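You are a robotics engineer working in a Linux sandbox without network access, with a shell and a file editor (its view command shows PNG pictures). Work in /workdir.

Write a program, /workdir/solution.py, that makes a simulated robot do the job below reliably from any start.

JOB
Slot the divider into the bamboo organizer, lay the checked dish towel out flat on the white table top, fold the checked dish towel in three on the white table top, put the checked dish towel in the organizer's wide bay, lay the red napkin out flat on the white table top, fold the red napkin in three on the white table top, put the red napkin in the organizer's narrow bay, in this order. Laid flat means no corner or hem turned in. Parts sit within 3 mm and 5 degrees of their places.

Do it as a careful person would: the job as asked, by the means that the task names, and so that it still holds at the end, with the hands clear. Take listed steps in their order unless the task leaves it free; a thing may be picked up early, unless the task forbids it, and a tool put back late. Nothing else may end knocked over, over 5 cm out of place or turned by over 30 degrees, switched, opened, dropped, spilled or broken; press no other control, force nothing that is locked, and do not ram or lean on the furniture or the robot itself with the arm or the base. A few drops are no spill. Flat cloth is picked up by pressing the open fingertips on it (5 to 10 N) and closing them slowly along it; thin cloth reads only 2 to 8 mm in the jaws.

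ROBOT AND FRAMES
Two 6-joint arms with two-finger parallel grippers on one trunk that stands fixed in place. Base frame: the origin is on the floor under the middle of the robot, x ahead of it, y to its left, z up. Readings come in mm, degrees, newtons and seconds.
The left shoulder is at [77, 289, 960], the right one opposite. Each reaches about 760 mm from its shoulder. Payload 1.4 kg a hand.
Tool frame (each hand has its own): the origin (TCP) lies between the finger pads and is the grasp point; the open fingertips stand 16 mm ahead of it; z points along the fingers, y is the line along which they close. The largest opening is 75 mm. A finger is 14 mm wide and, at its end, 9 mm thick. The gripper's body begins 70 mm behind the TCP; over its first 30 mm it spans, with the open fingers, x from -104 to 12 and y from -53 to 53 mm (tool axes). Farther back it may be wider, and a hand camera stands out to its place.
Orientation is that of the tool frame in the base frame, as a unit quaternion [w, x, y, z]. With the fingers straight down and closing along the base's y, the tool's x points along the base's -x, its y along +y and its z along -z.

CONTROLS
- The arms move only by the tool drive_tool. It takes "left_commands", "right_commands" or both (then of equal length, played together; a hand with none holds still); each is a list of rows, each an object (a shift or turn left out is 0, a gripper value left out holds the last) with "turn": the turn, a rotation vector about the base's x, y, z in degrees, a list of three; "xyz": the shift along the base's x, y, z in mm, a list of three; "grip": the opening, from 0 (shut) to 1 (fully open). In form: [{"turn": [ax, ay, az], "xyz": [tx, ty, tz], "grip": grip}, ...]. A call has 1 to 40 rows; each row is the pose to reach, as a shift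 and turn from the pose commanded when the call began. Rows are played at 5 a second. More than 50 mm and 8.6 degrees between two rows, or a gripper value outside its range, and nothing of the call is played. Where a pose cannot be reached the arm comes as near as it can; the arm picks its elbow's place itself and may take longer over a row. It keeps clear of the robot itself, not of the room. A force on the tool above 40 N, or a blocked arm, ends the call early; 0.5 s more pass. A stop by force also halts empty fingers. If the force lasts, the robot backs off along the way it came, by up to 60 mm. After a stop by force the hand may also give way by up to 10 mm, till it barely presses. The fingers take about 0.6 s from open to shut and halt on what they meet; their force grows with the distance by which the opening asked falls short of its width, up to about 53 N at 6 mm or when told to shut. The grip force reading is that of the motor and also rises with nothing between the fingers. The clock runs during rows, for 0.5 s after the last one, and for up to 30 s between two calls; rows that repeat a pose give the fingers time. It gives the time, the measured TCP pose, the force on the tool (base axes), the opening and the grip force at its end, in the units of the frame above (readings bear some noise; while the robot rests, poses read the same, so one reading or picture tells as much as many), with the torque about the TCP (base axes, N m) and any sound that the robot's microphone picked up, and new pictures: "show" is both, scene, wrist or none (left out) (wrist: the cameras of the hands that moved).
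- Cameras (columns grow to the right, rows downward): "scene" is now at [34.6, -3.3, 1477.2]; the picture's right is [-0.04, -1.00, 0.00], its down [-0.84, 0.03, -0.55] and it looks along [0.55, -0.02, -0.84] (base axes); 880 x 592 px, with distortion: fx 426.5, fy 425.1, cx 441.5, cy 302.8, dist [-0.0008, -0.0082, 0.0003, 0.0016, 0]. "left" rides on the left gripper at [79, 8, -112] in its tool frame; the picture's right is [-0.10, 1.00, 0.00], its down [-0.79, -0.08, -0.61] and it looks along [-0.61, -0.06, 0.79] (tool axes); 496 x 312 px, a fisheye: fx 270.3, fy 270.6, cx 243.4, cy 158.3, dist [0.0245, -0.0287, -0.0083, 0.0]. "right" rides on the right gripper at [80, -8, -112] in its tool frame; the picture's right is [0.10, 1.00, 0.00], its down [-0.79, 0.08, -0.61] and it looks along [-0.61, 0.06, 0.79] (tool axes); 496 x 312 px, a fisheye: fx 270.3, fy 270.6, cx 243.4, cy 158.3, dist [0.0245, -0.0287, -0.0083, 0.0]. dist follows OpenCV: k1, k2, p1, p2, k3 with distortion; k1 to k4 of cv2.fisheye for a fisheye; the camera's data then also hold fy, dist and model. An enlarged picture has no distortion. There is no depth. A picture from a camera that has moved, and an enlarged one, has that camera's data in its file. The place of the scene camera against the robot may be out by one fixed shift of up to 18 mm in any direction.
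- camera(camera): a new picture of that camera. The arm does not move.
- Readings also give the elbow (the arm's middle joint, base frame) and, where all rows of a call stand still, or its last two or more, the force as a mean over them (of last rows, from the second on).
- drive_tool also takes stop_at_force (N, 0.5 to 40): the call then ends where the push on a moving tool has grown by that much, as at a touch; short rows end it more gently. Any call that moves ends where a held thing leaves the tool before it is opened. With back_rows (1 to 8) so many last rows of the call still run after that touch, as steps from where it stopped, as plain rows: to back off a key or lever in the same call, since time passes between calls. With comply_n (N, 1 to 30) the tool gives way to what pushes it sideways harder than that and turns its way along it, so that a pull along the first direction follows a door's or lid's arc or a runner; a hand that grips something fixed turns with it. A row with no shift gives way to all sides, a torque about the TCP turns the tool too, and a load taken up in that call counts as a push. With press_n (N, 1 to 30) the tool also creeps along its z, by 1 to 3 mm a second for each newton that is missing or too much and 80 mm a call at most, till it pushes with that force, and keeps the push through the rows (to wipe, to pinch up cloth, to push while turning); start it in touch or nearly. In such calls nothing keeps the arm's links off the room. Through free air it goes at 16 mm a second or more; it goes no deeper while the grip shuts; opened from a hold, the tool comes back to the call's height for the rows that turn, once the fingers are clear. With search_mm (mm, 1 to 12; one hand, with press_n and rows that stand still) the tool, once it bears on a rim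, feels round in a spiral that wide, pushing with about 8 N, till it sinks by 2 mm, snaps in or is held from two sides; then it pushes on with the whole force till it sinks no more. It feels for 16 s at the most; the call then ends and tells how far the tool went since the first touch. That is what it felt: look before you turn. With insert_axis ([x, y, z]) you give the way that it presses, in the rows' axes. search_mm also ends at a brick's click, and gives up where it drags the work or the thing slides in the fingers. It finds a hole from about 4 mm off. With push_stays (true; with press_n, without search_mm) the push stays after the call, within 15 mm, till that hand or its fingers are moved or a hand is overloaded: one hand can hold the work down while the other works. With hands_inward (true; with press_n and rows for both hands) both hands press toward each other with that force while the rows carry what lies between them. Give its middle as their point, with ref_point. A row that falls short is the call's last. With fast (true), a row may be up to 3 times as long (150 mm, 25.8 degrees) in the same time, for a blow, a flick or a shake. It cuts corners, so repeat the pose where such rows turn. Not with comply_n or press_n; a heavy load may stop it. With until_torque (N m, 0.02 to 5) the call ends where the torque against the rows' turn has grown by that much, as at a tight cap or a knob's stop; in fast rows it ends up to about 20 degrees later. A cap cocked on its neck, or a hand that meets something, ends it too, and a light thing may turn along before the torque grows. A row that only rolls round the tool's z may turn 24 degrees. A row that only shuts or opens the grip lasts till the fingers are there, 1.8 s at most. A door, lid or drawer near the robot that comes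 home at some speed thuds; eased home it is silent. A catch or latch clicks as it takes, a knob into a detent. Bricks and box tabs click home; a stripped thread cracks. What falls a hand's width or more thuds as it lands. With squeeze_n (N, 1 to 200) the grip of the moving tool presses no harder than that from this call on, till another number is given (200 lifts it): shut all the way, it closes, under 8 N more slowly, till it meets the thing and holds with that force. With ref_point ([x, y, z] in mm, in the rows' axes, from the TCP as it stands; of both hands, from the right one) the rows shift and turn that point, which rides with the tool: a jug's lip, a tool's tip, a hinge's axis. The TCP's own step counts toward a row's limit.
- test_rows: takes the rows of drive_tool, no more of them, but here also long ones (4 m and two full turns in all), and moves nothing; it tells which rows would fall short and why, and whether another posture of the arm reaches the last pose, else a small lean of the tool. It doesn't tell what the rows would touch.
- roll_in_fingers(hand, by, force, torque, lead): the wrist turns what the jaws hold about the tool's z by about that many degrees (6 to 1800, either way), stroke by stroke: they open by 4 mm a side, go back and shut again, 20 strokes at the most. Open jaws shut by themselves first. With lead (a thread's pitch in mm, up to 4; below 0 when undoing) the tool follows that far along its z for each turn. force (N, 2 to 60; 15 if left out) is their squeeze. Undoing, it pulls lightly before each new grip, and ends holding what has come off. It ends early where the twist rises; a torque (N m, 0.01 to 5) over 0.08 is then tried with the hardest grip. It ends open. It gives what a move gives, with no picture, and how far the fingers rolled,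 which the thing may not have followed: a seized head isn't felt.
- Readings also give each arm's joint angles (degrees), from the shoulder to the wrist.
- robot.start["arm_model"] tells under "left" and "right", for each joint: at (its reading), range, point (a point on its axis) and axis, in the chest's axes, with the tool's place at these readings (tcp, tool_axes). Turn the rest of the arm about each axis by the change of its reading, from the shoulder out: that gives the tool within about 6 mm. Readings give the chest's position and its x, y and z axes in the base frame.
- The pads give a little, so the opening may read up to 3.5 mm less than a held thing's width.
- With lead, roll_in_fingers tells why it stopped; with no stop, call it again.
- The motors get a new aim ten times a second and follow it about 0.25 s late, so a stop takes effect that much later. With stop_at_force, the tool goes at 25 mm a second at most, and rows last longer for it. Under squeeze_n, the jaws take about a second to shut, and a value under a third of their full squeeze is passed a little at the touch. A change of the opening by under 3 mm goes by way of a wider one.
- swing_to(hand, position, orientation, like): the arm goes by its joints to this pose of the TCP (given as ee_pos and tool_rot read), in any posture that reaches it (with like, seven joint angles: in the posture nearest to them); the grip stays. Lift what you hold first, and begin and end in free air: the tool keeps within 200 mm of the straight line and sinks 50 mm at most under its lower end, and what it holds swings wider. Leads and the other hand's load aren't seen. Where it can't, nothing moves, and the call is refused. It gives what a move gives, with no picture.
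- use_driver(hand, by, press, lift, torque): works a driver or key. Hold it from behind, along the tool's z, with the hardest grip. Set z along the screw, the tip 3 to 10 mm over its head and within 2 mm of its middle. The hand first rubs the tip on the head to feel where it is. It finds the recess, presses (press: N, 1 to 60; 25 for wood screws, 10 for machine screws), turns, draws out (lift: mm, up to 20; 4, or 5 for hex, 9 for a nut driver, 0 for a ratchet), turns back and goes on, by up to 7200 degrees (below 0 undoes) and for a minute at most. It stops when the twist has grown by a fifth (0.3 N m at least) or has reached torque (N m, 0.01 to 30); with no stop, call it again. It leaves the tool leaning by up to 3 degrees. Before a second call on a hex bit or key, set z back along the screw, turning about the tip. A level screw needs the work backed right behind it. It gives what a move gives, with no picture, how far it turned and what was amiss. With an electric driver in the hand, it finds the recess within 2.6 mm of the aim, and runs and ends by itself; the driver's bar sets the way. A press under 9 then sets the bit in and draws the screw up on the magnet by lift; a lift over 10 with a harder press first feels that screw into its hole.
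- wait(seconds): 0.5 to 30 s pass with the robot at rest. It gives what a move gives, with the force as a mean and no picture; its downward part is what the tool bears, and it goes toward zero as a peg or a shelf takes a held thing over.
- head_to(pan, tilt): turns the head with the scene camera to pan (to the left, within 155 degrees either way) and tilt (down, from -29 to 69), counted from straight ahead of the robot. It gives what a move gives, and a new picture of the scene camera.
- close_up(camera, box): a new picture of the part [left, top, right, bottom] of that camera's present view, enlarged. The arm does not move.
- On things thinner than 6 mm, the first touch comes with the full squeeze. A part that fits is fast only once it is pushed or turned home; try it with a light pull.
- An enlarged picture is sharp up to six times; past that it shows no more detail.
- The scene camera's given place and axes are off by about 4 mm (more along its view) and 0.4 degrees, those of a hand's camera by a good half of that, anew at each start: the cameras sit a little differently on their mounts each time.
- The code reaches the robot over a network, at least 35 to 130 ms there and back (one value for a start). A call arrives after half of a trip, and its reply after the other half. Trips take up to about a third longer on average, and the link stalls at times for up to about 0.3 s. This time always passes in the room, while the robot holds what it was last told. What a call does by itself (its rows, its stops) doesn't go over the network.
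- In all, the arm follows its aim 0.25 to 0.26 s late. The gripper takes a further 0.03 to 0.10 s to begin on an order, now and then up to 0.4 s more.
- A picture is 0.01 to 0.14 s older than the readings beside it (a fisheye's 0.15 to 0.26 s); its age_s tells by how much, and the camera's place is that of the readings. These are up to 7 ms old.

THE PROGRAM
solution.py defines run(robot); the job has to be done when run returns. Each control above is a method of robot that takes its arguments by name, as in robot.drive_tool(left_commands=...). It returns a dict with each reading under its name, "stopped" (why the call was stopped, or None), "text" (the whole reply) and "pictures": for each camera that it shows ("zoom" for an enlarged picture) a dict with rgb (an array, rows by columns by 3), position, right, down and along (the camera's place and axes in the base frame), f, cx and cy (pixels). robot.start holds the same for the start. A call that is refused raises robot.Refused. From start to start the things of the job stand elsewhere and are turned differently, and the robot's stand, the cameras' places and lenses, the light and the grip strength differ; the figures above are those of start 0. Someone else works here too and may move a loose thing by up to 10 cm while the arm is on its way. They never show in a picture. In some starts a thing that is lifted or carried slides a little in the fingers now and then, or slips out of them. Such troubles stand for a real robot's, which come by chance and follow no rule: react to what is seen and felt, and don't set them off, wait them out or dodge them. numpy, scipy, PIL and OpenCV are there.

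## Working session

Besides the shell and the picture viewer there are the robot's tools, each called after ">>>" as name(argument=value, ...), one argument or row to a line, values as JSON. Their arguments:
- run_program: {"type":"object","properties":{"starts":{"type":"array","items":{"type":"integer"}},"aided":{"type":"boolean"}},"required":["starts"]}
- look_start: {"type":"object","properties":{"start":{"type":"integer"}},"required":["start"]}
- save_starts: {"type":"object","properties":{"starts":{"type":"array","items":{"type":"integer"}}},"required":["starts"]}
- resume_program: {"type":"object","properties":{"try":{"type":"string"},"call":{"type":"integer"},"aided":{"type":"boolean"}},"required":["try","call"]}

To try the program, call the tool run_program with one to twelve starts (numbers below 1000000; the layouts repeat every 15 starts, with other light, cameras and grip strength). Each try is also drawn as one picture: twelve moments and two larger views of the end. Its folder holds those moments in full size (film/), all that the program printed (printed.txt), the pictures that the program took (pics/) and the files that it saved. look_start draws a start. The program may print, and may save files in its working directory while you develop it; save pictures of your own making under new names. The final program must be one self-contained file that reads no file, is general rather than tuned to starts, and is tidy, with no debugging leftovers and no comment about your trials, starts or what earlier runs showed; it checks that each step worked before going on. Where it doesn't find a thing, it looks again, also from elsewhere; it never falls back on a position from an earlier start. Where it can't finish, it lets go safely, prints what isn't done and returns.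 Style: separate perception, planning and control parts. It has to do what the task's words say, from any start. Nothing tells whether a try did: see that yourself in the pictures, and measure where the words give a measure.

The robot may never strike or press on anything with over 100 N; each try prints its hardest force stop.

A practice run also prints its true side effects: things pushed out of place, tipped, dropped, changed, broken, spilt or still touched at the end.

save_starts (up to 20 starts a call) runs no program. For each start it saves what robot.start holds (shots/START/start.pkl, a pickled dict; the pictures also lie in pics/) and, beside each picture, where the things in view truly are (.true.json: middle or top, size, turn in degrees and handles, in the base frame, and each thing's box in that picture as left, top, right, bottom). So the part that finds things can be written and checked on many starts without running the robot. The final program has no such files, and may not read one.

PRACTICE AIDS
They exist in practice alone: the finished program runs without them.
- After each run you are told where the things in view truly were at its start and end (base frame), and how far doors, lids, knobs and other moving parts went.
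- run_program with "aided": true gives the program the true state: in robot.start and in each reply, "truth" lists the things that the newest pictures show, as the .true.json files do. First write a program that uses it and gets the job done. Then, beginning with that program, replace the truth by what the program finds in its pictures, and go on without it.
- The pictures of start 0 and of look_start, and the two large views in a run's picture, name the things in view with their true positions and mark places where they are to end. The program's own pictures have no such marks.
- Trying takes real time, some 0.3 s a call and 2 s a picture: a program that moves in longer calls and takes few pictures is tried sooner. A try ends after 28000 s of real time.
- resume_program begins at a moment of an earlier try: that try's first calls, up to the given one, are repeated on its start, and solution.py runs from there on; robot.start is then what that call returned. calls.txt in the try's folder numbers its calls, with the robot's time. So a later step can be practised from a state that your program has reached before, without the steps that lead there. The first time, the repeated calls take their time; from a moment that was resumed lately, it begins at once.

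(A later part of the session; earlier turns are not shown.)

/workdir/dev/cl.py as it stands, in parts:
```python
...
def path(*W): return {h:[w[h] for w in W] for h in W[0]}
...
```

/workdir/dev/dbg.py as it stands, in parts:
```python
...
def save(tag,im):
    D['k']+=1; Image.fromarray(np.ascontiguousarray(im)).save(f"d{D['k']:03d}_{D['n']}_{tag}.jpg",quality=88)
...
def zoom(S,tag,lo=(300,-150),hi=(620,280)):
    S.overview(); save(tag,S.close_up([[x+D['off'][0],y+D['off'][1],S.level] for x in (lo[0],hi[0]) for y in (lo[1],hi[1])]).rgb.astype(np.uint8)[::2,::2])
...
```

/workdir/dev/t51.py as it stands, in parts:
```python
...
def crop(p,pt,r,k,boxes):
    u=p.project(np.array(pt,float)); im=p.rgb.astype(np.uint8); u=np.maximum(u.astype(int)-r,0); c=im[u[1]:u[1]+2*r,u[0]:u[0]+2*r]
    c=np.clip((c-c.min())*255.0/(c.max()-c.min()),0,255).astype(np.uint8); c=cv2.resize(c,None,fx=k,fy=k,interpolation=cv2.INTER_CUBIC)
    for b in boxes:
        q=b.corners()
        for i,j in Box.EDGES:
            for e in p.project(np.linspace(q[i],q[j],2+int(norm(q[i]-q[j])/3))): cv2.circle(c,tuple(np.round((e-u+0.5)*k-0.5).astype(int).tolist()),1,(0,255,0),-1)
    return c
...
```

>>> run_program(
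  starts=[5000,5001,5002,5003,5004,5005,5006,5007,5008,5009],
)

```text
start 5000: the program ran to its end; ended at 552 s after 337 calls; force stops 0; side effects: none; picture: runs/071_start5000/film.png
truly, at the start (base frame, mm): bamboo divider middle [650.0, 34.0, 772.0], turned -70.0 degrees; checked dish towel middle [470.0, 50.0, 759.0]; white table top top [635.0, -22.0, 740.0], turned 90.0 degrees; organizer's wide bay top [485.0, -260.0, 744.0], turned 0.0 degrees; red napkin middle [466.0, 354.0, 762.0]; organizer's narrow bay top [485.0, -406.0, 744.0], turned 0.0 degrees; bamboo organizer middle [485.0, -322.0, 762.0], turned 0.0 degrees; slotted rest middle [650.0, 34.0, 751.0], turned -70.0 degrees
truly, at the end (base frame, mm): bamboo divider middle [485.0, -344.0, 771.0], turned 180.0 degrees; checked dish towel middle [482.0, -256.0, 748.0]; white table top top [635.0, -22.0, 740.0], turned 90.0 degrees; organizer's wide bay top [485.0, -260.0, 744.0], turned 0.0 degrees; red napkin middle [482.0, -406.0, 746.0]; organizer's narrow bay top [485.0, -406.0, 744.0], turned 0.0 degrees; bamboo organizer middle [485.0, -322.0, 762.0], turned 0.0 degrees
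Done: the divider is in its slot, and both cloths lie folded in their bays.

start 5001: the program ran to its end; ended at 483 s after 301 calls; force stops 0; side effects: none; picture: runs/071_start5001/film.png
truly, at the start (base frame, mm): bamboo divider middle [610.0, 18.0, 772.0], turned -91.0 degrees; checked dish towel middle [470.0, 49.0, 759.0]; white table top top [635.0, -22.0, 740.0], turned 90.0 degrees; organizer's wide bay top [485.0, -261.0, 744.0], turned 0.0 degrees; red napkin middle [466.0, 353.0, 762.0]; organizer's narrow bay top [485.0, -407.0, 744.0], turned 0.0 degrees; bamboo organizer middle [485.0, -322.0, 762.0], turned 0.0 degrees; slotted rest middle [610.0, 18.0, 751.0], turned -91.0 degrees
truly, at the end (base frame, mm): bamboo divider middle [483.0, -345.0, 771.0], turned 180.0 degrees; checked dish towel middle [489.0, -259.0, 748.0]; white table top top [635.0, -22.0, 740.0], turned 90.0 degrees; organizer's wide bay top [484.0, -261.0, 744.0], turned 0.0 degrees; red napkin middle [492.0, -408.0, 749.0]; organizer's narrow bay top [484.0, -407.0, 744.0], turned 0.0 degrees; bamboo organizer middle [484.0, -322.0, 762.0], turned 0.0 degrees
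Done: the divider is in its slot, and both cloths lie folded in their bays.

start 5002: the program ran to its end; ended at 411 s after 257 calls; force stops 0; side effects: none; picture: runs/071_start5002/film.png
truly, at the start (base frame, mm): bamboo divider middle [704.0, -12.0, 772.0], turned -117.0 degrees; checked dish towel middle [470.0, 49.0, 759.0]; white table top top [635.0, -22.0, 740.0], turned 90.0 degrees; organizer's wide bay top [485.0, -261.0, 744.0], turned 0.0 degrees; red napkin middle [466.0, 353.0, 762.0]; organizer's narrow bay top [485.0, -407.0, 744.0], turned 0.0 degrees; bamboo organizer middle [485.0, -322.0, 762.0], turned 0.0 degrees
truly, at the end (base frame, mm): bamboo divider middle [485.0, -345.0, 771.0], turned -180.0 degrees; checked dish towel middle [486.0, -253.0, 747.0]; white table top top [635.0, -22.0, 740.0], turned 90.0 degrees; organizer's wide bay top [484.0, -261.0, 744.0], turned 0.0 degrees; red napkin middle [493.0, -410.0, 747.0]; organizer's narrow bay top [484.0, -407.0, 744.0], turned 0.0 degrees; bamboo organizer middle [484.0, -322.0, 762.0], turned 0.0 degrees
Done: the divider is in its slot, and both cloths lie folded in their bays.

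start 5003: the program ran to its end; ended at 409 s after 255 calls; force stops 0; side effects: none; picture: runs/071_start5003/film.png
truly, at the start (base frame, mm): bamboo divider middle [615.0, 18.0, 772.0], turned -88.0 degrees; checked dish towel middle [470.0, 50.0, 759.0]; white table top top [635.0, -22.0, 740.0], turned 90.0 degrees; organizer's wide bay top [485.0, -260.0, 744.0], turned 0.0 degrees; red napkin middle [466.0, 354.0, 762.0]; organizer's narrow bay top [485.0, -406.0, 744.0], turned 0.0 degrees; bamboo organizer middle [485.0, -322.0, 762.0], turned 0.0 degrees; slotted rest middle [615.0, 18.0, 751.0], turned -88.0 degrees
truly, at the end (base frame, mm): bamboo divider middle [484.0, -344.0, 771.0], turned 180.0 degrees; checked dish towel middle [489.0, -257.0, 747.0]; white table top top [635.0, -22.0, 740.0], turned 90.0 degrees; organizer's wide bay top [485.0, -260.0, 744.0], turned 0.0 degrees; red napkin middle [494.0, -404.0, 746.0]; organizer's narrow bay top [485.0, -406.0, 744.0], turned 0.0 degrees; bamboo organizer middle [485.0, -322.0, 762.0], turned 0.0 degrees
Done: the divider is in its slot, and both cloths lie folded in their bays.

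start 5004: the program ran to its end; ended at 425 s after 275 calls; force stops 0; side effects: none; picture: runs/071_start5004/film.png
truly, at the start (base frame, mm): bamboo divider middle [628.0, 69.0, 772.0], turned -102.0 degrees; checked dish towel middle [470.0, 50.0, 759.0]; white table top top [635.0, -22.0, 740.0], turned 90.0 degrees; organizer's wide bay top [485.0, -260.0, 744.0], turned 0.0 degrees; red napkin middle [466.0, 354.0, 762.0]; organizer's narrow bay top [485.0, -406.0, 744.0], turned 0.0 degrees; bamboo organizer middle [485.0, -322.0, 762.0], turned 0.0 degrees; slotted rest middle [628.0, 69.0, 751.0], turned -102.0 degrees
truly, at the end (base frame, mm): bamboo divider middle [484.0, -345.0, 771.0], turned -180.0 degrees; checked dish towel middle [487.0, -256.0, 747.0]; white table top top [635.0, -22.0, 740.0], turned 90.0 degrees; organizer's wide bay top [485.0, -260.0, 744.0], turned 0.0 degrees; red napkin middle [493.0, -405.0, 746.0]; organizer's narrow bay top [485.0, -406.0, 744.0], turned 0.0 degrees; bamboo organizer middle [485.0, -322.0, 762.0], turned 0.0 degrees
Done: the divider is in its slot, and both cloths lie folded in their bays.

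start 5005: the program ran to its end; ended at 440 s after 274 calls; force stops 0; side effects: none; picture: runs/071_start5005/film.png
truly, at the start (base frame, mm): bamboo divider middle [620.0, 13.0, 772.0], turned -94.0 degrees; checked dish towel middle [470.0, 49.0, 759.0]; white table top top [635.0, -22.0, 740.0], turned 90.0 degrees; organizer's wide bay top [485.0, -261.0, 744.0], turned 0.0 degrees; red napkin middle [466.0, 353.0, 762.0]; organizer's narrow bay top [485.0, -407.0, 744.0], turned 0.0 degrees; bamboo organizer middle [485.0, -322.0, 762.0], turned 0.0 degrees; slotted rest middle [620.0, 13.0, 751.0], turned -94.0 degrees
truly, at the end (base frame, mm): bamboo divider middle [484.0, -345.0, 771.0], turned 180.0 degrees; checked dish towel middle [491.0, -259.0, 748.0]; white table top top [635.0, -22.0, 740.0], turned 90.0 degrees; organizer's wide bay top [485.0, -261.0, 744.0], turned 0.0 degrees; red napkin middle [500.0, -406.0, 747.0]; organizer's narrow bay top [485.0, -407.0, 744.0], turned 0.0 degrees; bamboo organizer middle [485.0, -322.0, 762.0], turned 0.0 degrees
Done: the divider is in its slot, and both cloths lie folded in their bays.

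start 5006: the program ran to its end; ended at 511 s after 312 calls; force stops 0; side effects: none; picture: runs/071_start5006/film.png
truly, at the start (base frame, mm): bamboo divider middle [722.0, -64.0, 772.0], turned -88.0 degrees; checked dish towel middle [470.0, 50.0, 759.0]; white table top top [635.0, -22.0, 740.0], turned 90.0 degrees; organizer's wide bay top [485.0, -260.0, 744.0], turned 0.0 degrees; red napkin middle [466.0, 354.0, 762.0]; organizer's narrow bay top [485.0, -406.0, 744.0], turned 0.0 degrees; bamboo organizer middle [485.0, -322.0, 762.0], turned 0.0 degrees
truly, at the end (base frame, mm): bamboo divider middle [484.0, -345.0, 771.0], turned 180.0 degrees; checked dish towel middle [482.0, -258.0, 748.0]; white table top top [635.0, -22.0, 740.0], turned 90.0 degrees; organizer's wide bay top [485.0, -260.0, 744.0], turned 0.0 degrees; red napkin middle [478.0, -411.0, 746.0]; organizer's narrow bay top [485.0, -406.0, 744.0], turned 0.0 degrees; bamboo organizer middle [485.0, -322.0, 762.0], turned 0.0 degrees
Done: the divider is in its slot, and both cloths lie folded in their bays.

start 5007: the program ran to its end; ended at 481 s after 302 calls; force stops 0; side effects: none; picture: runs/071_start5007/film.png
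truly, at the start (base frame, mm): bamboo divider middle [657.0, -8.0, 772.0], turned -93.0 degrees; checked dish towel middle [470.0, 49.0, 759.0]; white table top top [635.0, -22.0, 740.0], turned 90.0 degrees; organizer's wide bay top [485.0, -261.0, 744.0], turned 0.0 degrees; red napkin middle [466.0, 353.0, 762.0]; organizer's narrow bay top [485.0, -407.0, 744.0], turned 0.0 degrees; bamboo organizer middle [485.0, -322.0, 762.0], turned 0.0 degrees; slotted rest middle [657.0, -8.0, 751.0], turned -93.0 degrees
truly, at the end (base frame, mm): bamboo divider middle [484.0, -345.0, 771.0], turned -180.0 degrees; checked dish towel middle [486.0, -253.0, 747.0]; white table top top [635.0, -22.0, 740.0], turned 90.0 degrees; organizer's wide bay top [485.0, -261.0, 744.0], turned 0.0 degrees; red napkin middle [492.0, -399.0, 747.0]; organizer's narrow bay top [485.0, -407.0, 744.0], turned 0.0 degrees; bamboo organizer middle [485.0, -322.0, 762.0], turned 0.0 degrees
Done: the divider is in its slot, and both cloths lie folded in their bays.

start 5008: the program ran to its end; ended at 450 s after 297 calls; force stops 0; side effects: none; picture: runs/071_start5008/film.png
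truly, at the start (base frame, mm): bamboo divider middle [693.0, 1.0, 772.0], turned -64.0 degrees; checked dish towel middle [470.0, 49.0, 759.0]; white table top top [635.0, -22.0, 740.0], turned 90.0 degrees; organizer's wide bay top [485.0, -261.0, 744.0], turned 0.0 degrees; red napkin middle [466.0, 353.0, 762.0]; organizer's narrow bay top [485.0, -407.0, 744.0], turned 0.0 degrees; bamboo organizer middle [485.0, -322.0, 762.0], turned 0.0 degrees
truly, at the end (base frame, mm): bamboo divider middle [484.0, -345.0, 771.0], turned 180.0 degrees; checked dish towel middle [484.0, -255.0, 747.0]; white table top top [635.0, -22.0, 740.0], turned 90.0 degrees; organizer's wide bay top [485.0, -261.0, 744.0], turned 0.0 degrees; red napkin middle [489.0, -412.0, 747.0]; organizer's narrow bay top [485.0, -407.0, 744.0], turned 0.0 degrees; bamboo organizer middle [485.0, -322.0, 762.0], turned 0.0 degrees
Done: the divider is in its slot, and both cloths lie folded in their bays.

start 5009: the program ran to its end; ended at 500 s after 307 calls; force stops 0; side effects: none; picture: runs/071_start5009/film.png
truly, at the start (base frame, mm): bamboo divider middle [673.0, -45.0, 772.0], turned -90.0 degrees; checked dish towel middle [470.0, 50.0, 759.0]; white table top top [635.0, -22.0, 740.0], turned 90.0 degrees; organizer's wide bay top [485.0, -260.0, 744.0], turned 0.0 degrees; red napkin middle [466.0, 354.0, 762.0]; organizer's narrow bay top [485.0, -406.0, 744.0], turned 0.0 degrees; bamboo organizer middle [485.0, -322.0, 762.0], turned 0.0 degrees
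truly, at the end (base frame, mm): bamboo divider middle [484.0, -344.0, 771.0], turned 180.0 degrees; checked dish towel middle [492.0, -253.0, 747.0]; white table top top [635.0, -22.0, 740.0], turned 90.0 degrees; organizer's wide bay top [484.0, -260.0, 744.0], turned 0.0 degrees; red napkin middle [510.0, -411.0, 750.0]; organizer's narrow bay top [484.0, -406.0, 744.0], turned 0.0 degrees; bamboo organizer middle [484.0, -322.0, 762.0], turned 0.0 degrees
Done: the divider is in its slot, and both cloths lie folded in their bays.
```

```bash
cd /workdir; cp solution.py dev/solution_071.py; cat dev/ends2.py; python3 dev/ends2.py 4 071_; ls runs/071_start5009 runs/071_start5009/film
```

```text
import sys,glob
from PIL import Image, ImageDraw
cols=int(sys.argv[1]); ds=[d for a in sys.argv[2:] for d in sorted(glob.glob(f'/workdir/runs/{a}*'))]; ds=[d for d in ds if 'Done' in open(d+'/printed.txt').read()]
w,h=400,330; S=Image.new('RGB',(cols*w,h*-(-len(ds)//cols))); D=ImageDraw.Draw(S)
for k,d in enumerate(ds):
    z=sorted(glob.glob(d+'/pics/*zoom.png')); dev=glob.glob(d+'/log.txt'); im=Image.open(z[-1] if dev else z[-2]); W,H=im.size; im=im.crop((int(W*.1),0,int(W*.9),H)).resize((w,h),Image.LANCZOS); S.paste(im,(k%cols*w,k//cols*h)); D.text((k%cols*w+1,k//cols*h),d.split('/')[-1],fill=(0,100,0))
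S.save('/workdir/dev/s.png')
runs/071_start5009:
calls.txt
film
film.png
pics
printed.txt
solution.py

runs/071_start5009/film:
00_0s.png
01_32s.png
02_68s.png
03_100s.png
04_133s.png
05_198s.png
06_273s.png
07_293s.png
08_335s.png
09_383s.png
10_468s.png
11_500s.png
```

View /workdir/dev/s.png

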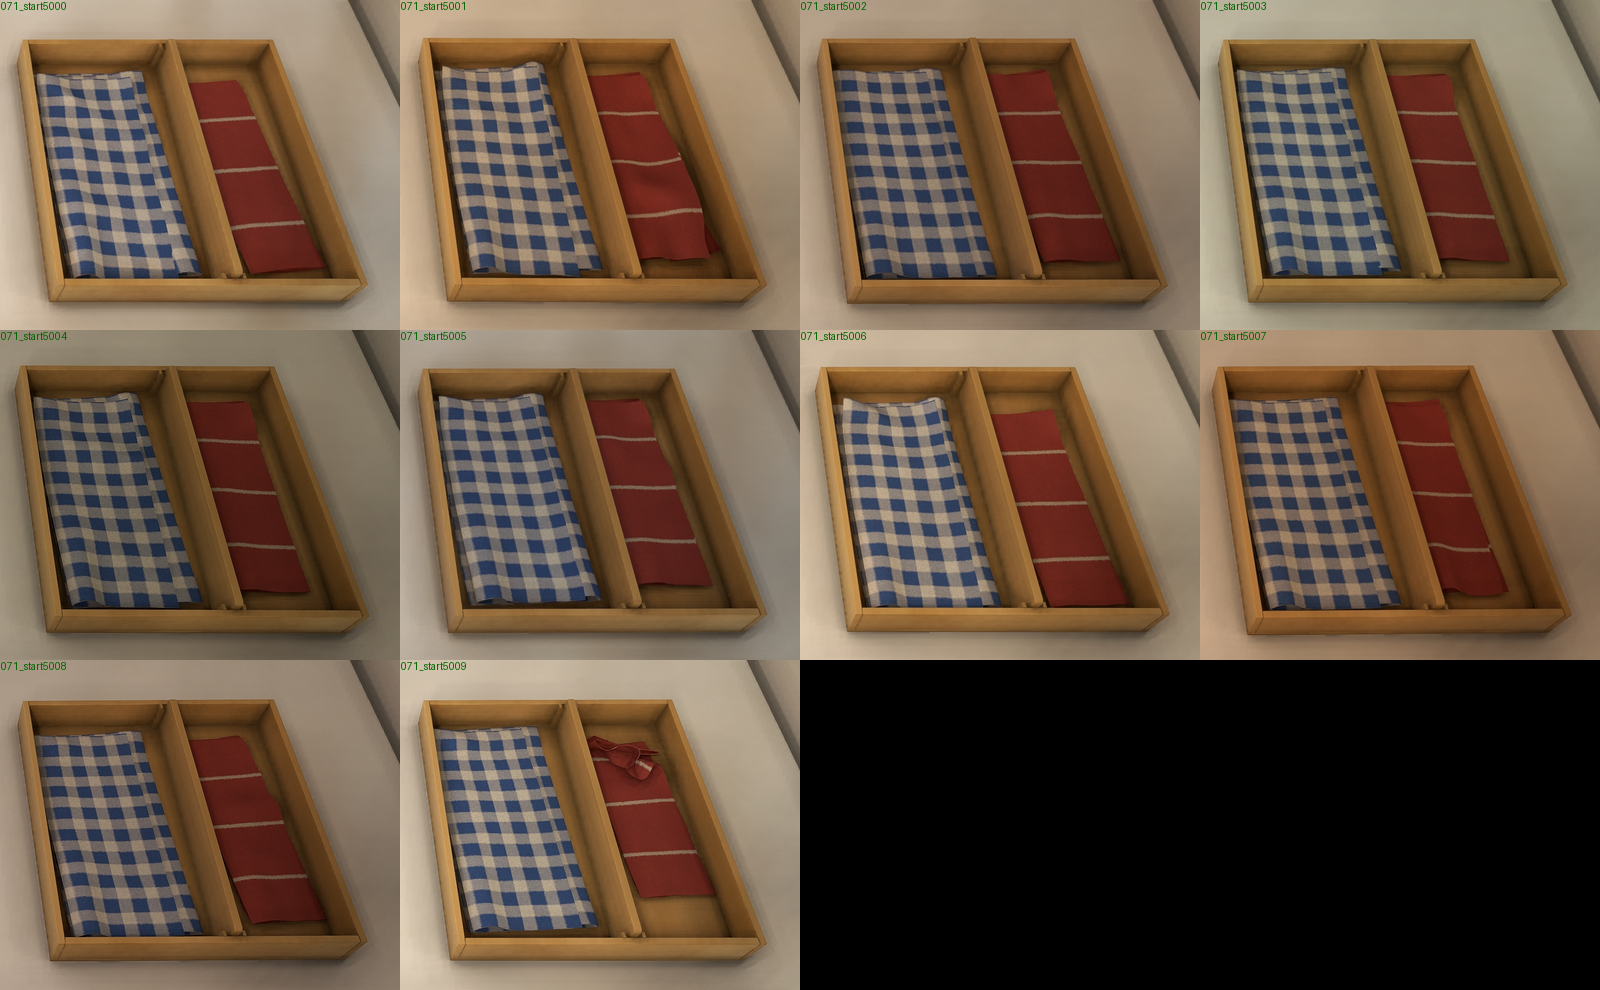

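```bash
cd /workdir; tail -n 62 runs/071_start5009/calls.txt | cut -c1-170; ls runs/071_start5009/pics | grep png | tail -n 26
```

```text
246 390.2 s drive_tool
247 391.6 s wait
248 391.7 s camera
249 391.8 s camera
250 393.1 s drive_tool
251 394.3 s drive_tool
252 395.7 s drive_tool
253 397.1 s drive_tool
254 398.7 s drive_tool
255 400.1 s drive_tool
256 404.0 s drive_tool
257 404.1 s camera
258 404.4 s close_up
259 410.0 s drive_tool
260 414.3 s drive_tool
261 415.7 s drive_tool
262 417.1 s drive_tool
263 418.5 s wait
264 418.6 s camera
265 418.8 s camera
266 420.1 s drive_tool
267 421.3 s drive_tool
268 422.7 s drive_tool
269 425.5 s drive_tool
270 427.0 s drive_tool
271 428.4 s wait
272 428.5 s camera
273 428.6 s camera
274 430.8 s drive_tool
275 433.8 s drive_tool
276 435.0 s drive_tool
277 437.1 s drive_tool
278 441.3 s drive_tool
279 441.4 s camera
280 441.6 s close_up
281 441.8 s close_up
282 442.0 s close_up
283 446.4 s drive_tool
284 447.8 s drive_tool
285 449.2 s drive_tool
286 450.6 s wait
287 450.7 s camera
288 453.0 s drive_tool
289 454.2 s drive_tool
290 456.8 s drive_tool
291 459.3 s drive_tool
292 461.1 s drive_tool
293 467.6 s drive_tool
294 467.7 s camera
295 467.9 s close_up
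296 471.9 s drive_tool
297 477.6 s drive_tool
298 477.7 s camera
299 478.1 s close_up
300 486.4 s drive_tool
301 492.4 s drive_tool
302 494.6 s drive_tool
303 499.5 s drive_tool
304 499.6 s camera
305 499.8 s close_up
306 500.1 s close_up
307 500.3 s close_up
260_zoom.png
265_left.png
266_right.png
275_scene.png
276_zoom.png
281_left.png
282_right.png
291_scene.png
292_zoom.png
298_left.png
299_right.png
307_left.png
308_right.png
314_scene.png
315_zoom.png
316_zoom.png
317_zoom.png
322_right.png
330_scene.png
331_zoom.png
334_scene.png
335_zoom.png
340_scene.png
341_zoom.png
342_zoom.png
343_zoom.png
```

```bash
cd /workdir; python3 - <<'E'
from PIL import Image, ImageDraw
d='runs/071_start5009/pics/'
fs=['292_zoom','307_left','308_right','315_zoom','317_zoom','322_right','330_scene','331_zoom','334_scene','335_zoom','341_zoom','343_zoom']
w,h=500,380
S=Image.new('RGB',(4*w,3*h));D=ImageDraw.Draw(S)
for k,f in enumerate(fs):
    im=Image.open(d+f+'.png'); im.thumbnail((w,h)); S.paste(im,(k%4*w,k//4*h)); D.text((k%4*w+2,k//4*h+2),f,fill=(0,255,0))
S.save('dev/s.png')
E
```

```text
(no output)
```

View /workdir/dev/s.png

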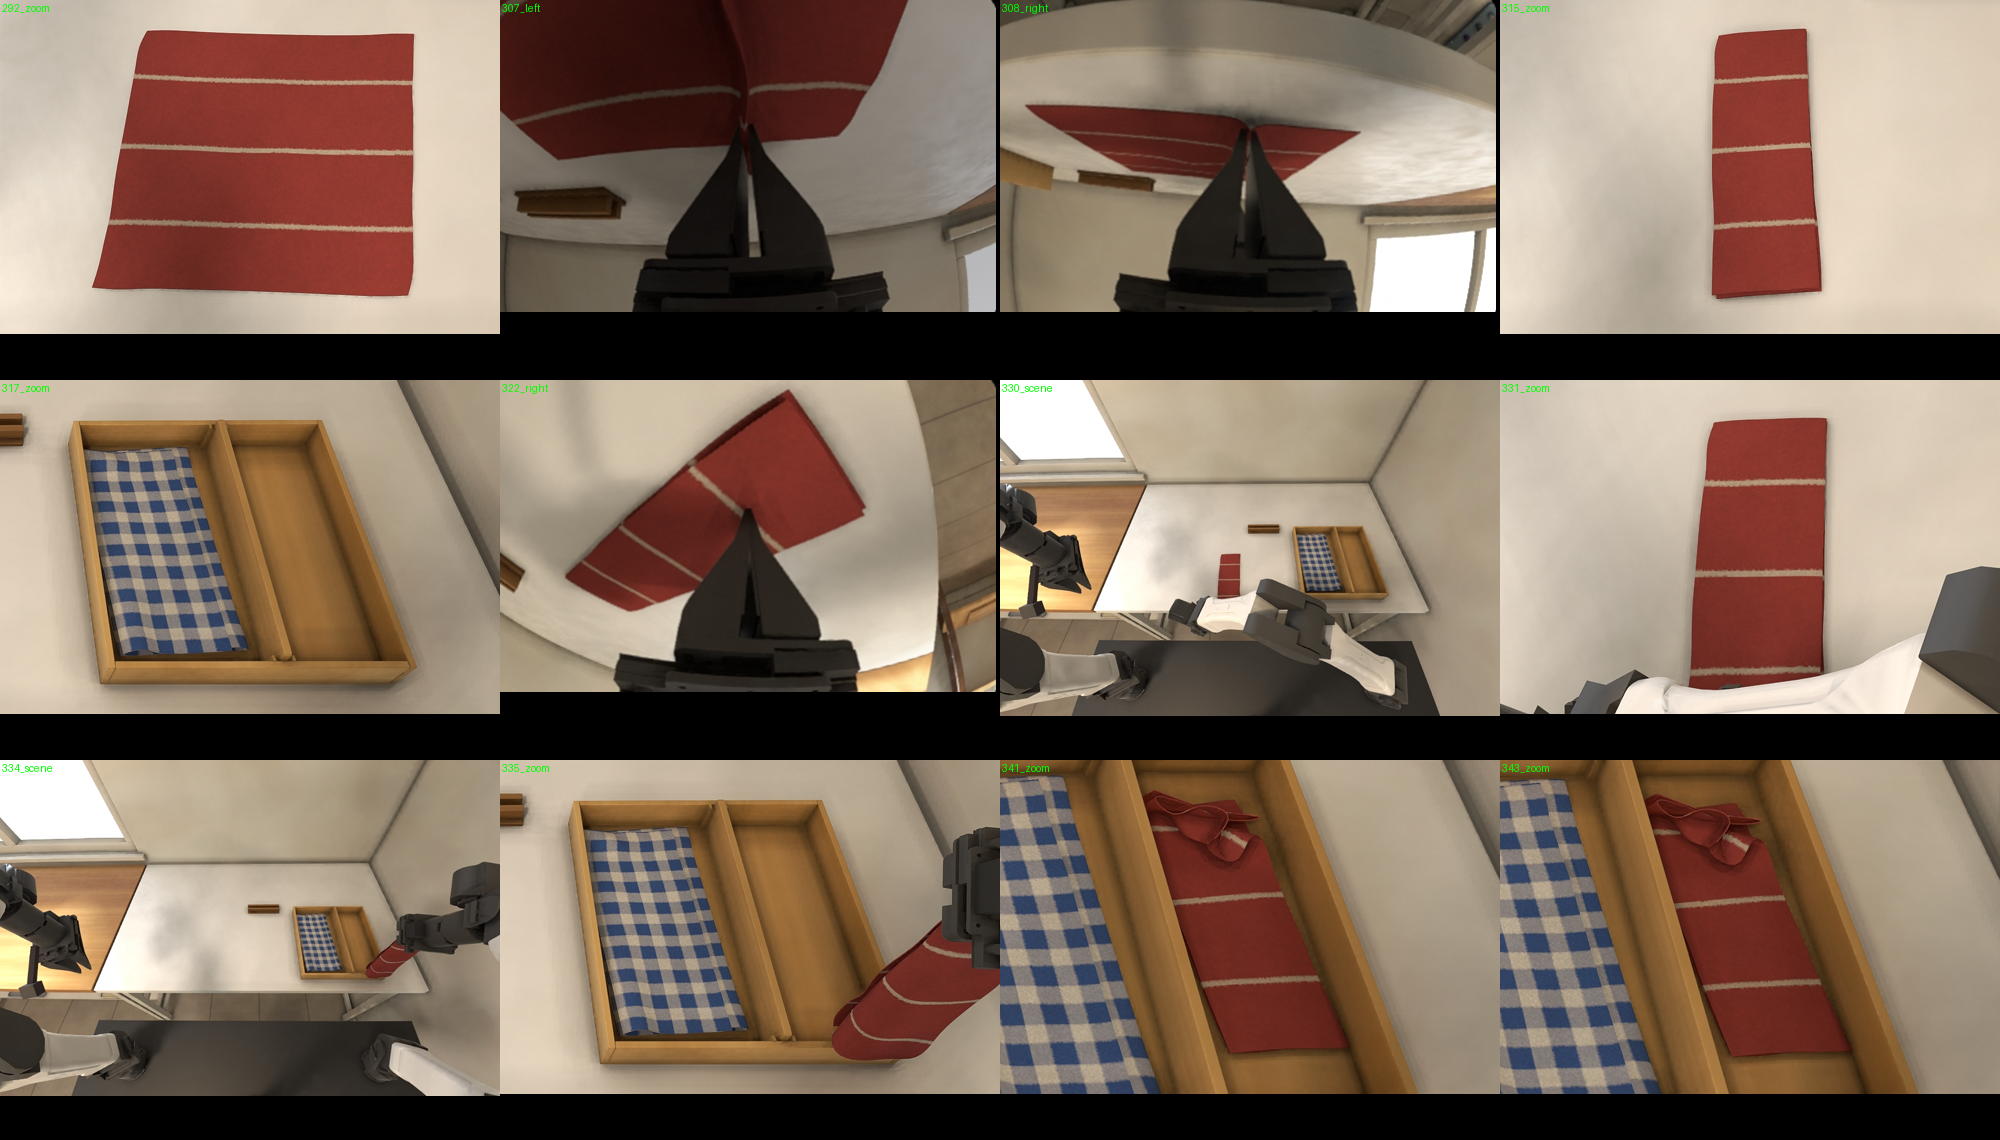

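```bash
cd /workdir; for r in $(ls runs | cut -c1-3 | sort -u | tail -n 28); do echo -n "$r: $(ls -d runs/${r}_* | wc -l) starts, done $(grep -l '^Done\|Done:' runs/${r}_*/printed.txt 2>/dev/null | wc -l), wipe: "; grep -h 'wiping = ' $(ls -d runs/${r}_* | head -1)/solution.py | head -1 | cut -c1-120; echo; done | grep -v '^$'; cat dev/dbg.py; ls runs/069_*00* runs/$(ls runs | grep 069_ | head -1)
```

```text
044: 1 starts, done 0, wipe: 
045: 1 starts, done 0, wipe: 
046: 6 starts, done 0, wipe: 
047: 8 starts, done 8, wipe:     wiping = [in_line(min(end + 35, -wall - 36), height, 0) for height in (26, 90)]
048: 8 starts, done 4, wipe:     wiping = [in_line(min(end + 35, -wall - 36), height, 0) for height in (26, 90)]
049: 1 starts, done 0, wipe:     wiping = [in_line(min(end + 35, -wall - 36), height, 0) for height in (26, 90)]
050: 2 starts, done 0, wipe:     wiping = [in_line(min(end + 35, -wall - 36), height, 0) for height in (26, 90)]
051: 8 starts, done 5, wipe:     wiping = [in_line(min(end + 35, -wall - 36), height, 0) for height in (26, 90)]
052: 6 starts, done 0, wipe:     wiping = [in_line(min(end + 35, -wall - 36), height, 0) for height in (26, 90)]
053: 10 starts, done 0, wipe:     wiping = [in_line(min(end + 35, -wall - 36), height, 0) for height in (26, 90)]
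054: 8 starts, done 0, wipe:     wiping = [in_line(min(end + 35, -wall - 36), height, 0) for height in (26, 90)]
055: 10 starts, done 10, wipe:     wiping = [in_line(min(end + 35, -wall - 36), height, 0) for height in (26, 90)]
056: 2 starts, done 0, wipe:     wiping = [in_line(min(end + 35, -wall - 36), height, 0) for height in (26, 90)]
057: 2 starts, done 0, wipe:     wiping = [in_line(min(end + 35, -wall - 36), height, 0) for height in (26, 90)]
058: 1 starts, done 0, wipe:     wiping = [in_line(min(end + 35, -wall - 36), height) for height in (26, 90)]
059: 10 starts, done 10, wipe:     wiping = [in_line(min(end + 35, -wall - 36), height) for height in (26, 90)]
060: 1 starts, done 0, wipe:     wiping = [in_line(min(end + 35, -wall - 36), height) for height in (26, 90)]
061: 1 starts, done 0, wipe:     wiping = [in_line(min(end + 35, -wall - 36), height) for height in (26, 90)]
062: 12 starts, done 10, wipe:     wiping = [in_line(min(end + 35, -wall - 36), height) for height in (26, 90)]
063: 12 starts, done 0, wipe:     wiping = [in_line(min(end + 35, -wall - 36), height) for height in (26, 90)]
064: 12 starts, done 6, wipe:     wiping = [in_line(min(end + 35, -wall - 36), height) for height in (26, 90)]
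065: 12 starts, done 12, wipe:     wiping = [in_line(min(end + 35, -wall - 36), height) for height in (26, 90)]
066: 12 starts, done 11, wipe:     wiping = [in_line(min(end + 35, -wall - 36), height) for height in (26, 90)]
067: 1 starts, done 0, wipe:     wiping = [in_line(min(end + 35, -wall - 36), height) for height in (26, 90)]
068: 10 starts, done 8, wipe:     wiping = [in_line(min(end + 35, -wall - 36), height) for height in (26, 90)]
069: 10 starts, done 10, wipe:     wiping = [in_line(min(end + 35, -wall - 36), height) for height in (26, 90)]
070: 12 starts, done 0, wipe:     wiping = [in_line(min(end + 35, -wall - 36), height) for height in (26, 90)]
071: 10 starts, done 10, wipe:     wiping = [in_line(min(end + 35, -wall - 36), height) for height in (26, 90)]


# ---- dev hooks
import os,time,pickle,traceback
from PIL import Image
np.set_printoptions(precision=1,suppress=True,linewidth=220)
START=int(re.search(r'start(\d+)',os.getcwd()).group(1)) if re.search(r'start(\d+)',os.getcwd()) else 0
D=dict(n=0,t=0,t0=time.time(),k=0,truth={},off=np.zeros(3))
def log(*a):
    with open('log.txt','a') as f: print(f"[{D['n']} t={D['t']:.0f}]",*[round(float(x),2) if isinstance(x,(float,np.floating)) else str(x).replace("array","").replace("np.float64","") for x in a],file=f)
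_call=Arms.call
def call(self,control,**a):
    r=_call(self,control,**a); D['n']+=1; D['t']=self.state['time']; D['arms']=self
    for t in r.get('truth',[]) or []: D['truth'][t['name']]=t
    if control=='drive_tool':
        for l in r['text'].split('\n'):
            if not any(k in l for k in ('time:','_ee_pos','_tool_rot','wrist_force','ft_torque','_opening','finger_force','joint angles','_elbow','chest','head pan','mean force','joints allow','stops so far','truth','picture','as was asked')): log('   !',l[:170],*([self.force('right'),self.pose('right').tip] if 'force on' in l else []))
    return r
Arms.call=call
_si=Setback.__init__
def _init(self,*a): Exception.__init__(self,*a); log('SETBACK',*a)
Setback.__init__=_init
def truth(name):
    for k,t in D['truth'].items():
        if name in k: return t
def save(tag,im):
    D['k']+=1; Image.fromarray(np.ascontiguousarray(im)).save(f"d{D['k']:03d}_{D['n']}_{tag}.jpg",quality=88)
def top_rgb(pic,v):
    px=pic.project(v.points).astype(np.float32); return cv2.remap(pic.rgb,px[...,0],px[...,1],cv2.INTER_LINEAR).astype(np.uint8)[::-1,::-1].copy()
def draw(pic,s,marks=()):
    v=s.view; im=top_rgb(pic,v); H,W=im.shape[:2]; P=lambda p:(int(round(W-1-(p[1]-v.low[1]))),int(round(H-1-(p[0]-v.low[0]))))
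    for p in s.line[::4]: cv2.circle(im,P(p),0,(0,255,0),-1)
    for c in s.corners:
        cv2.circle(im,P(c.point),3,(255,0,255),1); cv2.putText(im,f'{c.flaw:.1f}',P(c.point+c.outward*14+[0,10]),0,0.4,(255,0,0),1)
    return im
def over(pic,boxes,tag):
    im=pic.rgb.astype(np.uint8).copy()
    for b in boxes:
        c=b.corners()
        for i,j in Box.EDGES:
            for p in pic.project(np.linspace(c[i],c[j],2+int(norm(c[i]-c[j])/6))): cv2.circle(im,(int(round(p[0])),int(round(p[1]))),0,(0,255,0),-1)
    save(tag,im)
_find=Station.find_cloth
def find_cloth(self,cloth,*a):
    s=_find(self,cloth,*a); save('look'+cloth.name[0],draw(self.picture,s)); t=truth(cloth.name); h=s.sheet; o=D['off'][:2]
    log('look',cloth.name[:3],'cover',s.cover,'c',h.centre-o,np.array([h.depth,h.span]),'yaw',h.yaw,'slack',s.slack(),'fold',s.fold_error(),'| true',*([np.array(t['corners']).astype(int).tolist(),t['top_z']] if t else [])); return s
Station.find_cloth=find_cloth
_survey=Station.survey
def survey(self):
    _survey(self); t=truth('bamboo org'); D['off']=self.organizer.centre-(t['centre'] if t else [485,-322,762])-[0,0,0.5]; log('survey',D['off'],self.slot,self.front-D['off'][0])
Station.survey=survey
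_fd=fit_divider
def fit_divider(picture,guess,gate):
    b,ag=_fd(picture,guess,gate); over(picture,[b],'div'); t=truth('divider') or {}
    log('divider fit',(b.centre-guess.centre),ag,'meas',b.centre-D['off'],b.yaw,np.degrees(b.rot[2,0]),'true',t.get('centre'),t.get('yaw'),t.get('foot_top_z')); return b,ag
def tlog(S,tag):
    if not D['truth']: log(tag,S.arms.force('right'),S.arms.opening('right')); return zoom(S,tag,(320,-480),(680,-160))
    S.overview(); log(tag,*[(np.array(t['centre'],int),int(t['yaw']),t['tilt'],np.array(t['foot_top_z'],int)) for t in (truth('divider'),truth('slotted') if tag[:4] in 'open clos lift' else truth('bamboo org')) if t],S.arms.force('right'),S.arms.opening('right'))
def snap(arms,hand,tag):
    save(tag+hand[0],arms.call('camera',camera=hand)['pictures'][hand]['rgb'][:230,40:450][::-1,::-1])
def zoom(S,tag,lo=(300,-150),hi=(620,280)):
    S.overview(); save(tag,S.close_up([[x+D['off'][0],y+D['off'][1],S.level] for x in (lo[0],hi[0]) for y in (lo[1],hi[1])]).rgb.astype(np.uint8)[::2,::2])
def guarded(f):
    def run(robot):
        try: f(robot)
        except Exception: log(traceback.format_exc()[-900:]); print('EXC')
        log('end real',time.time()-D['t0'])
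    return run
def keep(S,name='state'):
    pickle.dump(dict(n=D['n'],off=D['off'],plain={k:getattr(S,k) for k in('gaze','level','front','slot','camera_shift')},boxes={k:vars(getattr(S,k)) for k in('organizer','rest') if getattr(S,k)},err={h:vars(e) for h,e in S.arms.errors.items()}),open(name+'.pkl','wb')); log('keep',name)
def restore(robot,f):
    S=Station(robot); d=pickle.load(open(f,'rb')); vars(S).update(d['plain']); vars(S).update({k:Box(**v) for k,v in d['boxes'].items()}); D['off']=d['off']
    for h,e in d['err'].items(): vars(S.arms.errors[h]).update(e)
    return S
def variant():
    import fcntl
    with open('/workdir/dev/queue.txt','r+') as f:
        fcntl.flock(f,fcntl.LOCK_EX); L=f.read().strip().split('\n'); f.seek(0); f.truncate(); f.write('\n'.join(L[1:]))
    log(L[0]); return eval('dict('+L[0]+')')
def side_view(A,tag):
    save(tag,A.call('close_up',camera='scene',box=[290,190,590,490])['pictures']['zoom']['rgb'][::2,::2]); snap(A,'right',tag)
def corners(S,cloth,sheet,tag):
    if not D['truth']: return
    S.overview(); t=truth(cloth.name); A=S.arms
    loc=lambda p:[int(round(v)) for v in ((p[:2]-sheet.centre)@sheet.ahead,(p[:2]-sheet.centre)@sheet.across-sheet.span/6,p[2]-S.level)]
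    c=[loc(np.array(q)+D['off']) for q in t['corners']]
    if tag=='F': D['order']=[min(range(4),key=lambda i:norm(np.array(c[i][:2])-q)) for q in ((-130,100),(130,100),(-130,-200),(130,-200))]
    log('C',cloth.name[0],tag,json.dumps(dict(c=[c[i] for i in D['order']],tips=[loc(A.pose(h).tip) for h in SIDE],open=[A.opening(h) for h in SIDE],top=t['top_z']-740,
        tq=[A.state[h+'_ft_torque'] for h in SIDE],f=[list(A.force(h)) for h in SIDE],roll=[round(float(np.degrees(np.arcsin(A.pose(h).rot[2,1]))),1) for h in SIDE])))
import json
_td=Arms.touch_down
def touch_down(self,hands,press):
    z={h:self.pose(h).tip[2] for h in hands}; n=D['n']; _td(self,hands,press)
    if D['n']<70: log('touch',{h:(round(z[h]-D['off'][2]-740,1),round(self.pose(h).tip[2]-D['off'][2]-740,1),self.force(h)) for h in hands},D['n']-n)
Arms.touch_down=touch_down
runs/069_start4123:
calls.txt
d001_54_div.jpg
d002_85_div.jpg
d003_85_div.jpg
d004_85_div.jpg
d005_88_lookc.jpg
d006_91_lookc.jpg
d007_102_lookc.jpg
d008_118_lookc.jpg
d009_134_lookc.jpg
d010_149_Pl.jpg
d011_150_Pr.jpg
d012_156_Ul.jpg
d013_157_Ur.jpg
d014_160_endl.jpg
d015_161_endr.jpg
d016_167_lookc.jpg
d017_183_dipr.jpg
d018_186_clampr.jpg
d019_188_lookc.jpg
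d020_193_hangr.jpg
d021_195_lowr.jpg
d022_197_laidr.jpg
d023_199_openr.jpg
d024_201_open.jpg
d025_203_wipedr.jpg
d026_206_lookc.jpg
d027_208_lookc.jpg
d028_210_done.jpg
d029_213_lookr.jpg
d030_216_lookr.jpg
d031_226_lookr.jpg
d032_238_lookr.jpg
d033_254_lookr.jpg
d034_265_lookr.jpg
d035_279_Pl.jpg
d036_280_Pr.jpg
d037_290_lookr.jpg
d038_302_lookr.jpg
d039_316_Pl.jpg
d040_317_Pr.jpg
d041_327_lookr.jpg
d042_344_lookr.jpg
d043_359_lookr.jpg
d044_374_lookr.jpg
d045_391_lookr.jpg
d046_406_Pl.jpg
d047_407_Pr.jpg
d048_417_lookr.jpg
d049_432_lookr.jpg
d050_447_lookr.jpg
d051_461_Pl.jpg
d052_462_Pr.jpg
d053_471_lookr.jpg
d054_486_lookr.jpg
d055_501_Pl.jpg
d056_502_Pr.jpg
d057_512_lookr.jpg
d058_527_lookr.jpg
d059_543_lookr.jpg
d060_557_Pl.jpg
d061_558_Pr.jpg
d062_567_lookr.jpg
d063_583_lookr.jpg
d064_598_Pl.jpg
d065_599_Pr.jpg
d066_609_lookr.jpg
d067_612_lookr.jpg
d068_627_Pl.jpg
d069_628_Pr.jpg
d070_634_Ul.jpg
d071_635_Ur.jpg
d072_638_endl.jpg
d073_639_endr.jpg
d074_645_lookr.jpg
d075_661_dipr.jpg
d076_664_clampr.jpg
d077_666_lookr.jpg
d078_671_hangr.jpg
d079_673_lowr.jpg
d080_675_laidr.jpg
d081_677_openr.jpg
d082_679_open.jpg
d083_681_wipedr.jpg
d084_684_lookr.jpg
d085_686_lookr.jpg
d086_688_done.jpg
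film
film.png
flatc.pkl
flatr.pkl
foldc.pkl
foldr.pkl
log.txt
pics
printed.txt
s0.pkl
solution.pyls: cannot access 'runs/069_*00*': No such file or directory
```

```bash
cd /workdir; python3 - <<'E'
import glob,os
from PIL import Image, ImageDraw
ds=[d for r in ('047','048','051','055','059','062','064','065','066','068','069','071') for d in sorted(glob.glob(f'runs/{r}_*')) if 'Done' in open(d+'/printed.txt').read()]
print(len(ds))
w,h,cols=140,230,14; S=Image.new('RGB',(cols*w,h*-(-len(ds)//cols))); D=ImageDraw.Draw(S)
for k,d in enumerate(ds):
    z=sorted(glob.glob(d+'/pics/*zoom.png'),key=lambda f:int(os.path.basename(f).split('_')[0])); dev=os.path.exists(d+'/log.txt')
    im=Image.open(z[-1] if dev else z[-2]); W,H=im.size; im=im.crop((int(W*.45),int(H*.1),int(W*.8),int(H*.9))).resize((w,h),Image.LANCZOS); S.paste(im,(k%cols*w,k//cols*h)); D.text((k%cols*w+1,k//cols*h),d.split('/')[-1].replace('start',''),fill=(0,0,0))
S.save('dev/s.png'); print(S.size)
E
```

```text
104Traceback (most recent call last):
  File "<stdin>", line 8, in <module>
IndexError: list index out of range
```

View /workdir/dev/s.png

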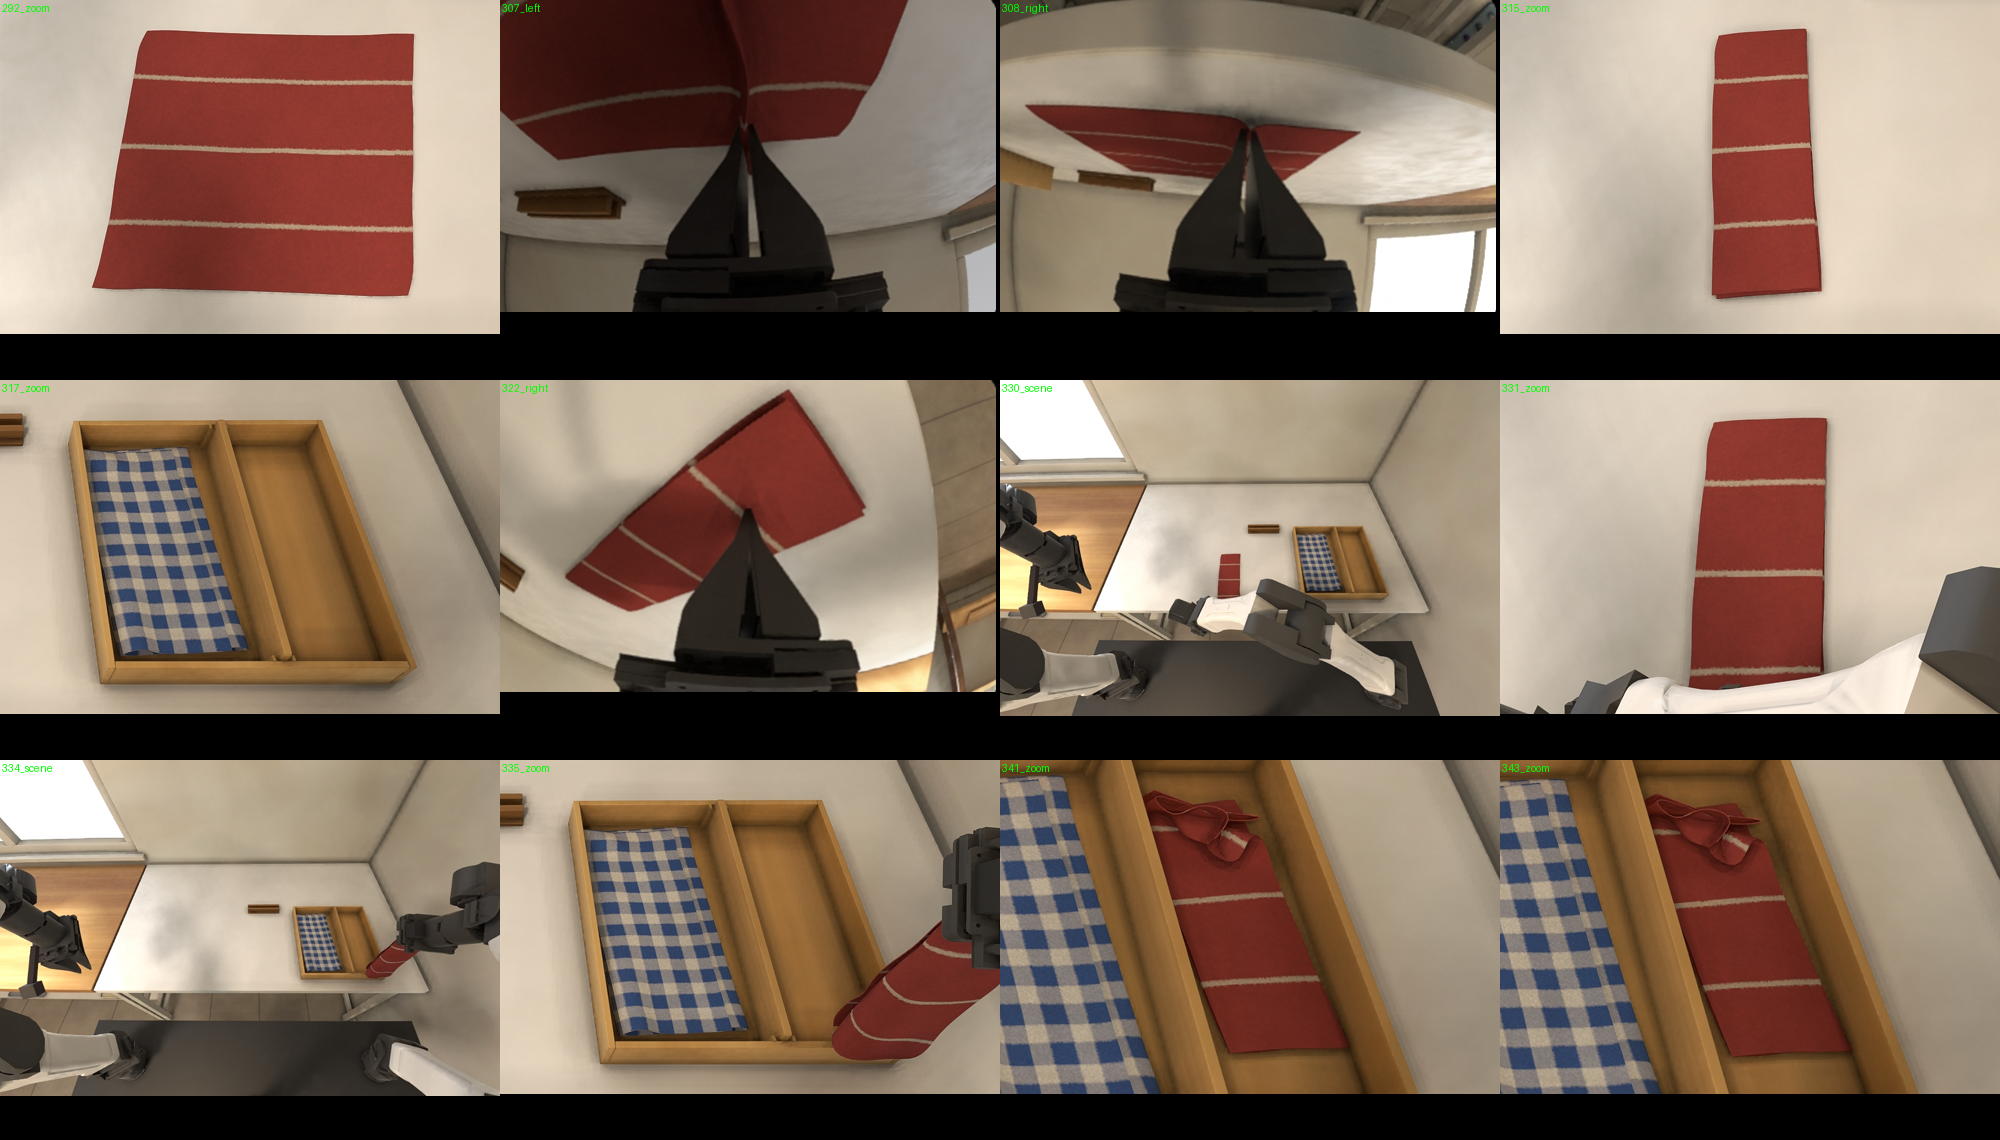

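```bash
cd /workdir; python3 - <<'E'
import glob,os
from PIL import Image, ImageDraw
ds=[d for r in ('047','048','051','055','059','062','064','065','066','068','069','071') for d in sorted(glob.glob(f'runs/{r}_*')) if 'Done' in open(d+'/printed.txt').read()]
ims=[]
for d in ds:
    z=sorted(glob.glob(d+'/pics/*zoom.png'),key=lambda f:int(os.path.basename(f).split('_')[0])); j=sorted(glob.glob(d+'/d*done.jpg'))
    if j: ims.append((d,j[-1]))
    elif z: ims.append((d,z[-2]))
print(len(ds),len(ims))
w,h,cols=130,190,15; S=Image.new('RGB',(cols*w,h*-(-len(ims)//cols))); D=ImageDraw.Draw(S)
for k,(d,f) in enumerate(ims):
    im=Image.open(f); W,H=im.size; im=im.crop((int(W*.45),int(H*.1),int(W*.8),int(H*.9))).resize((w,h),Image.LANCZOS); S.paste(im,(k%cols*w,k//cols*h)); D.text((k%cols*w+1,k//cols*h),d.split('/')[-1].replace('start',''),fill=(0,0,0))
S.save('dev/s.png'); print(S.size)
E
```

```text
104 100
(1950, 1330)
```

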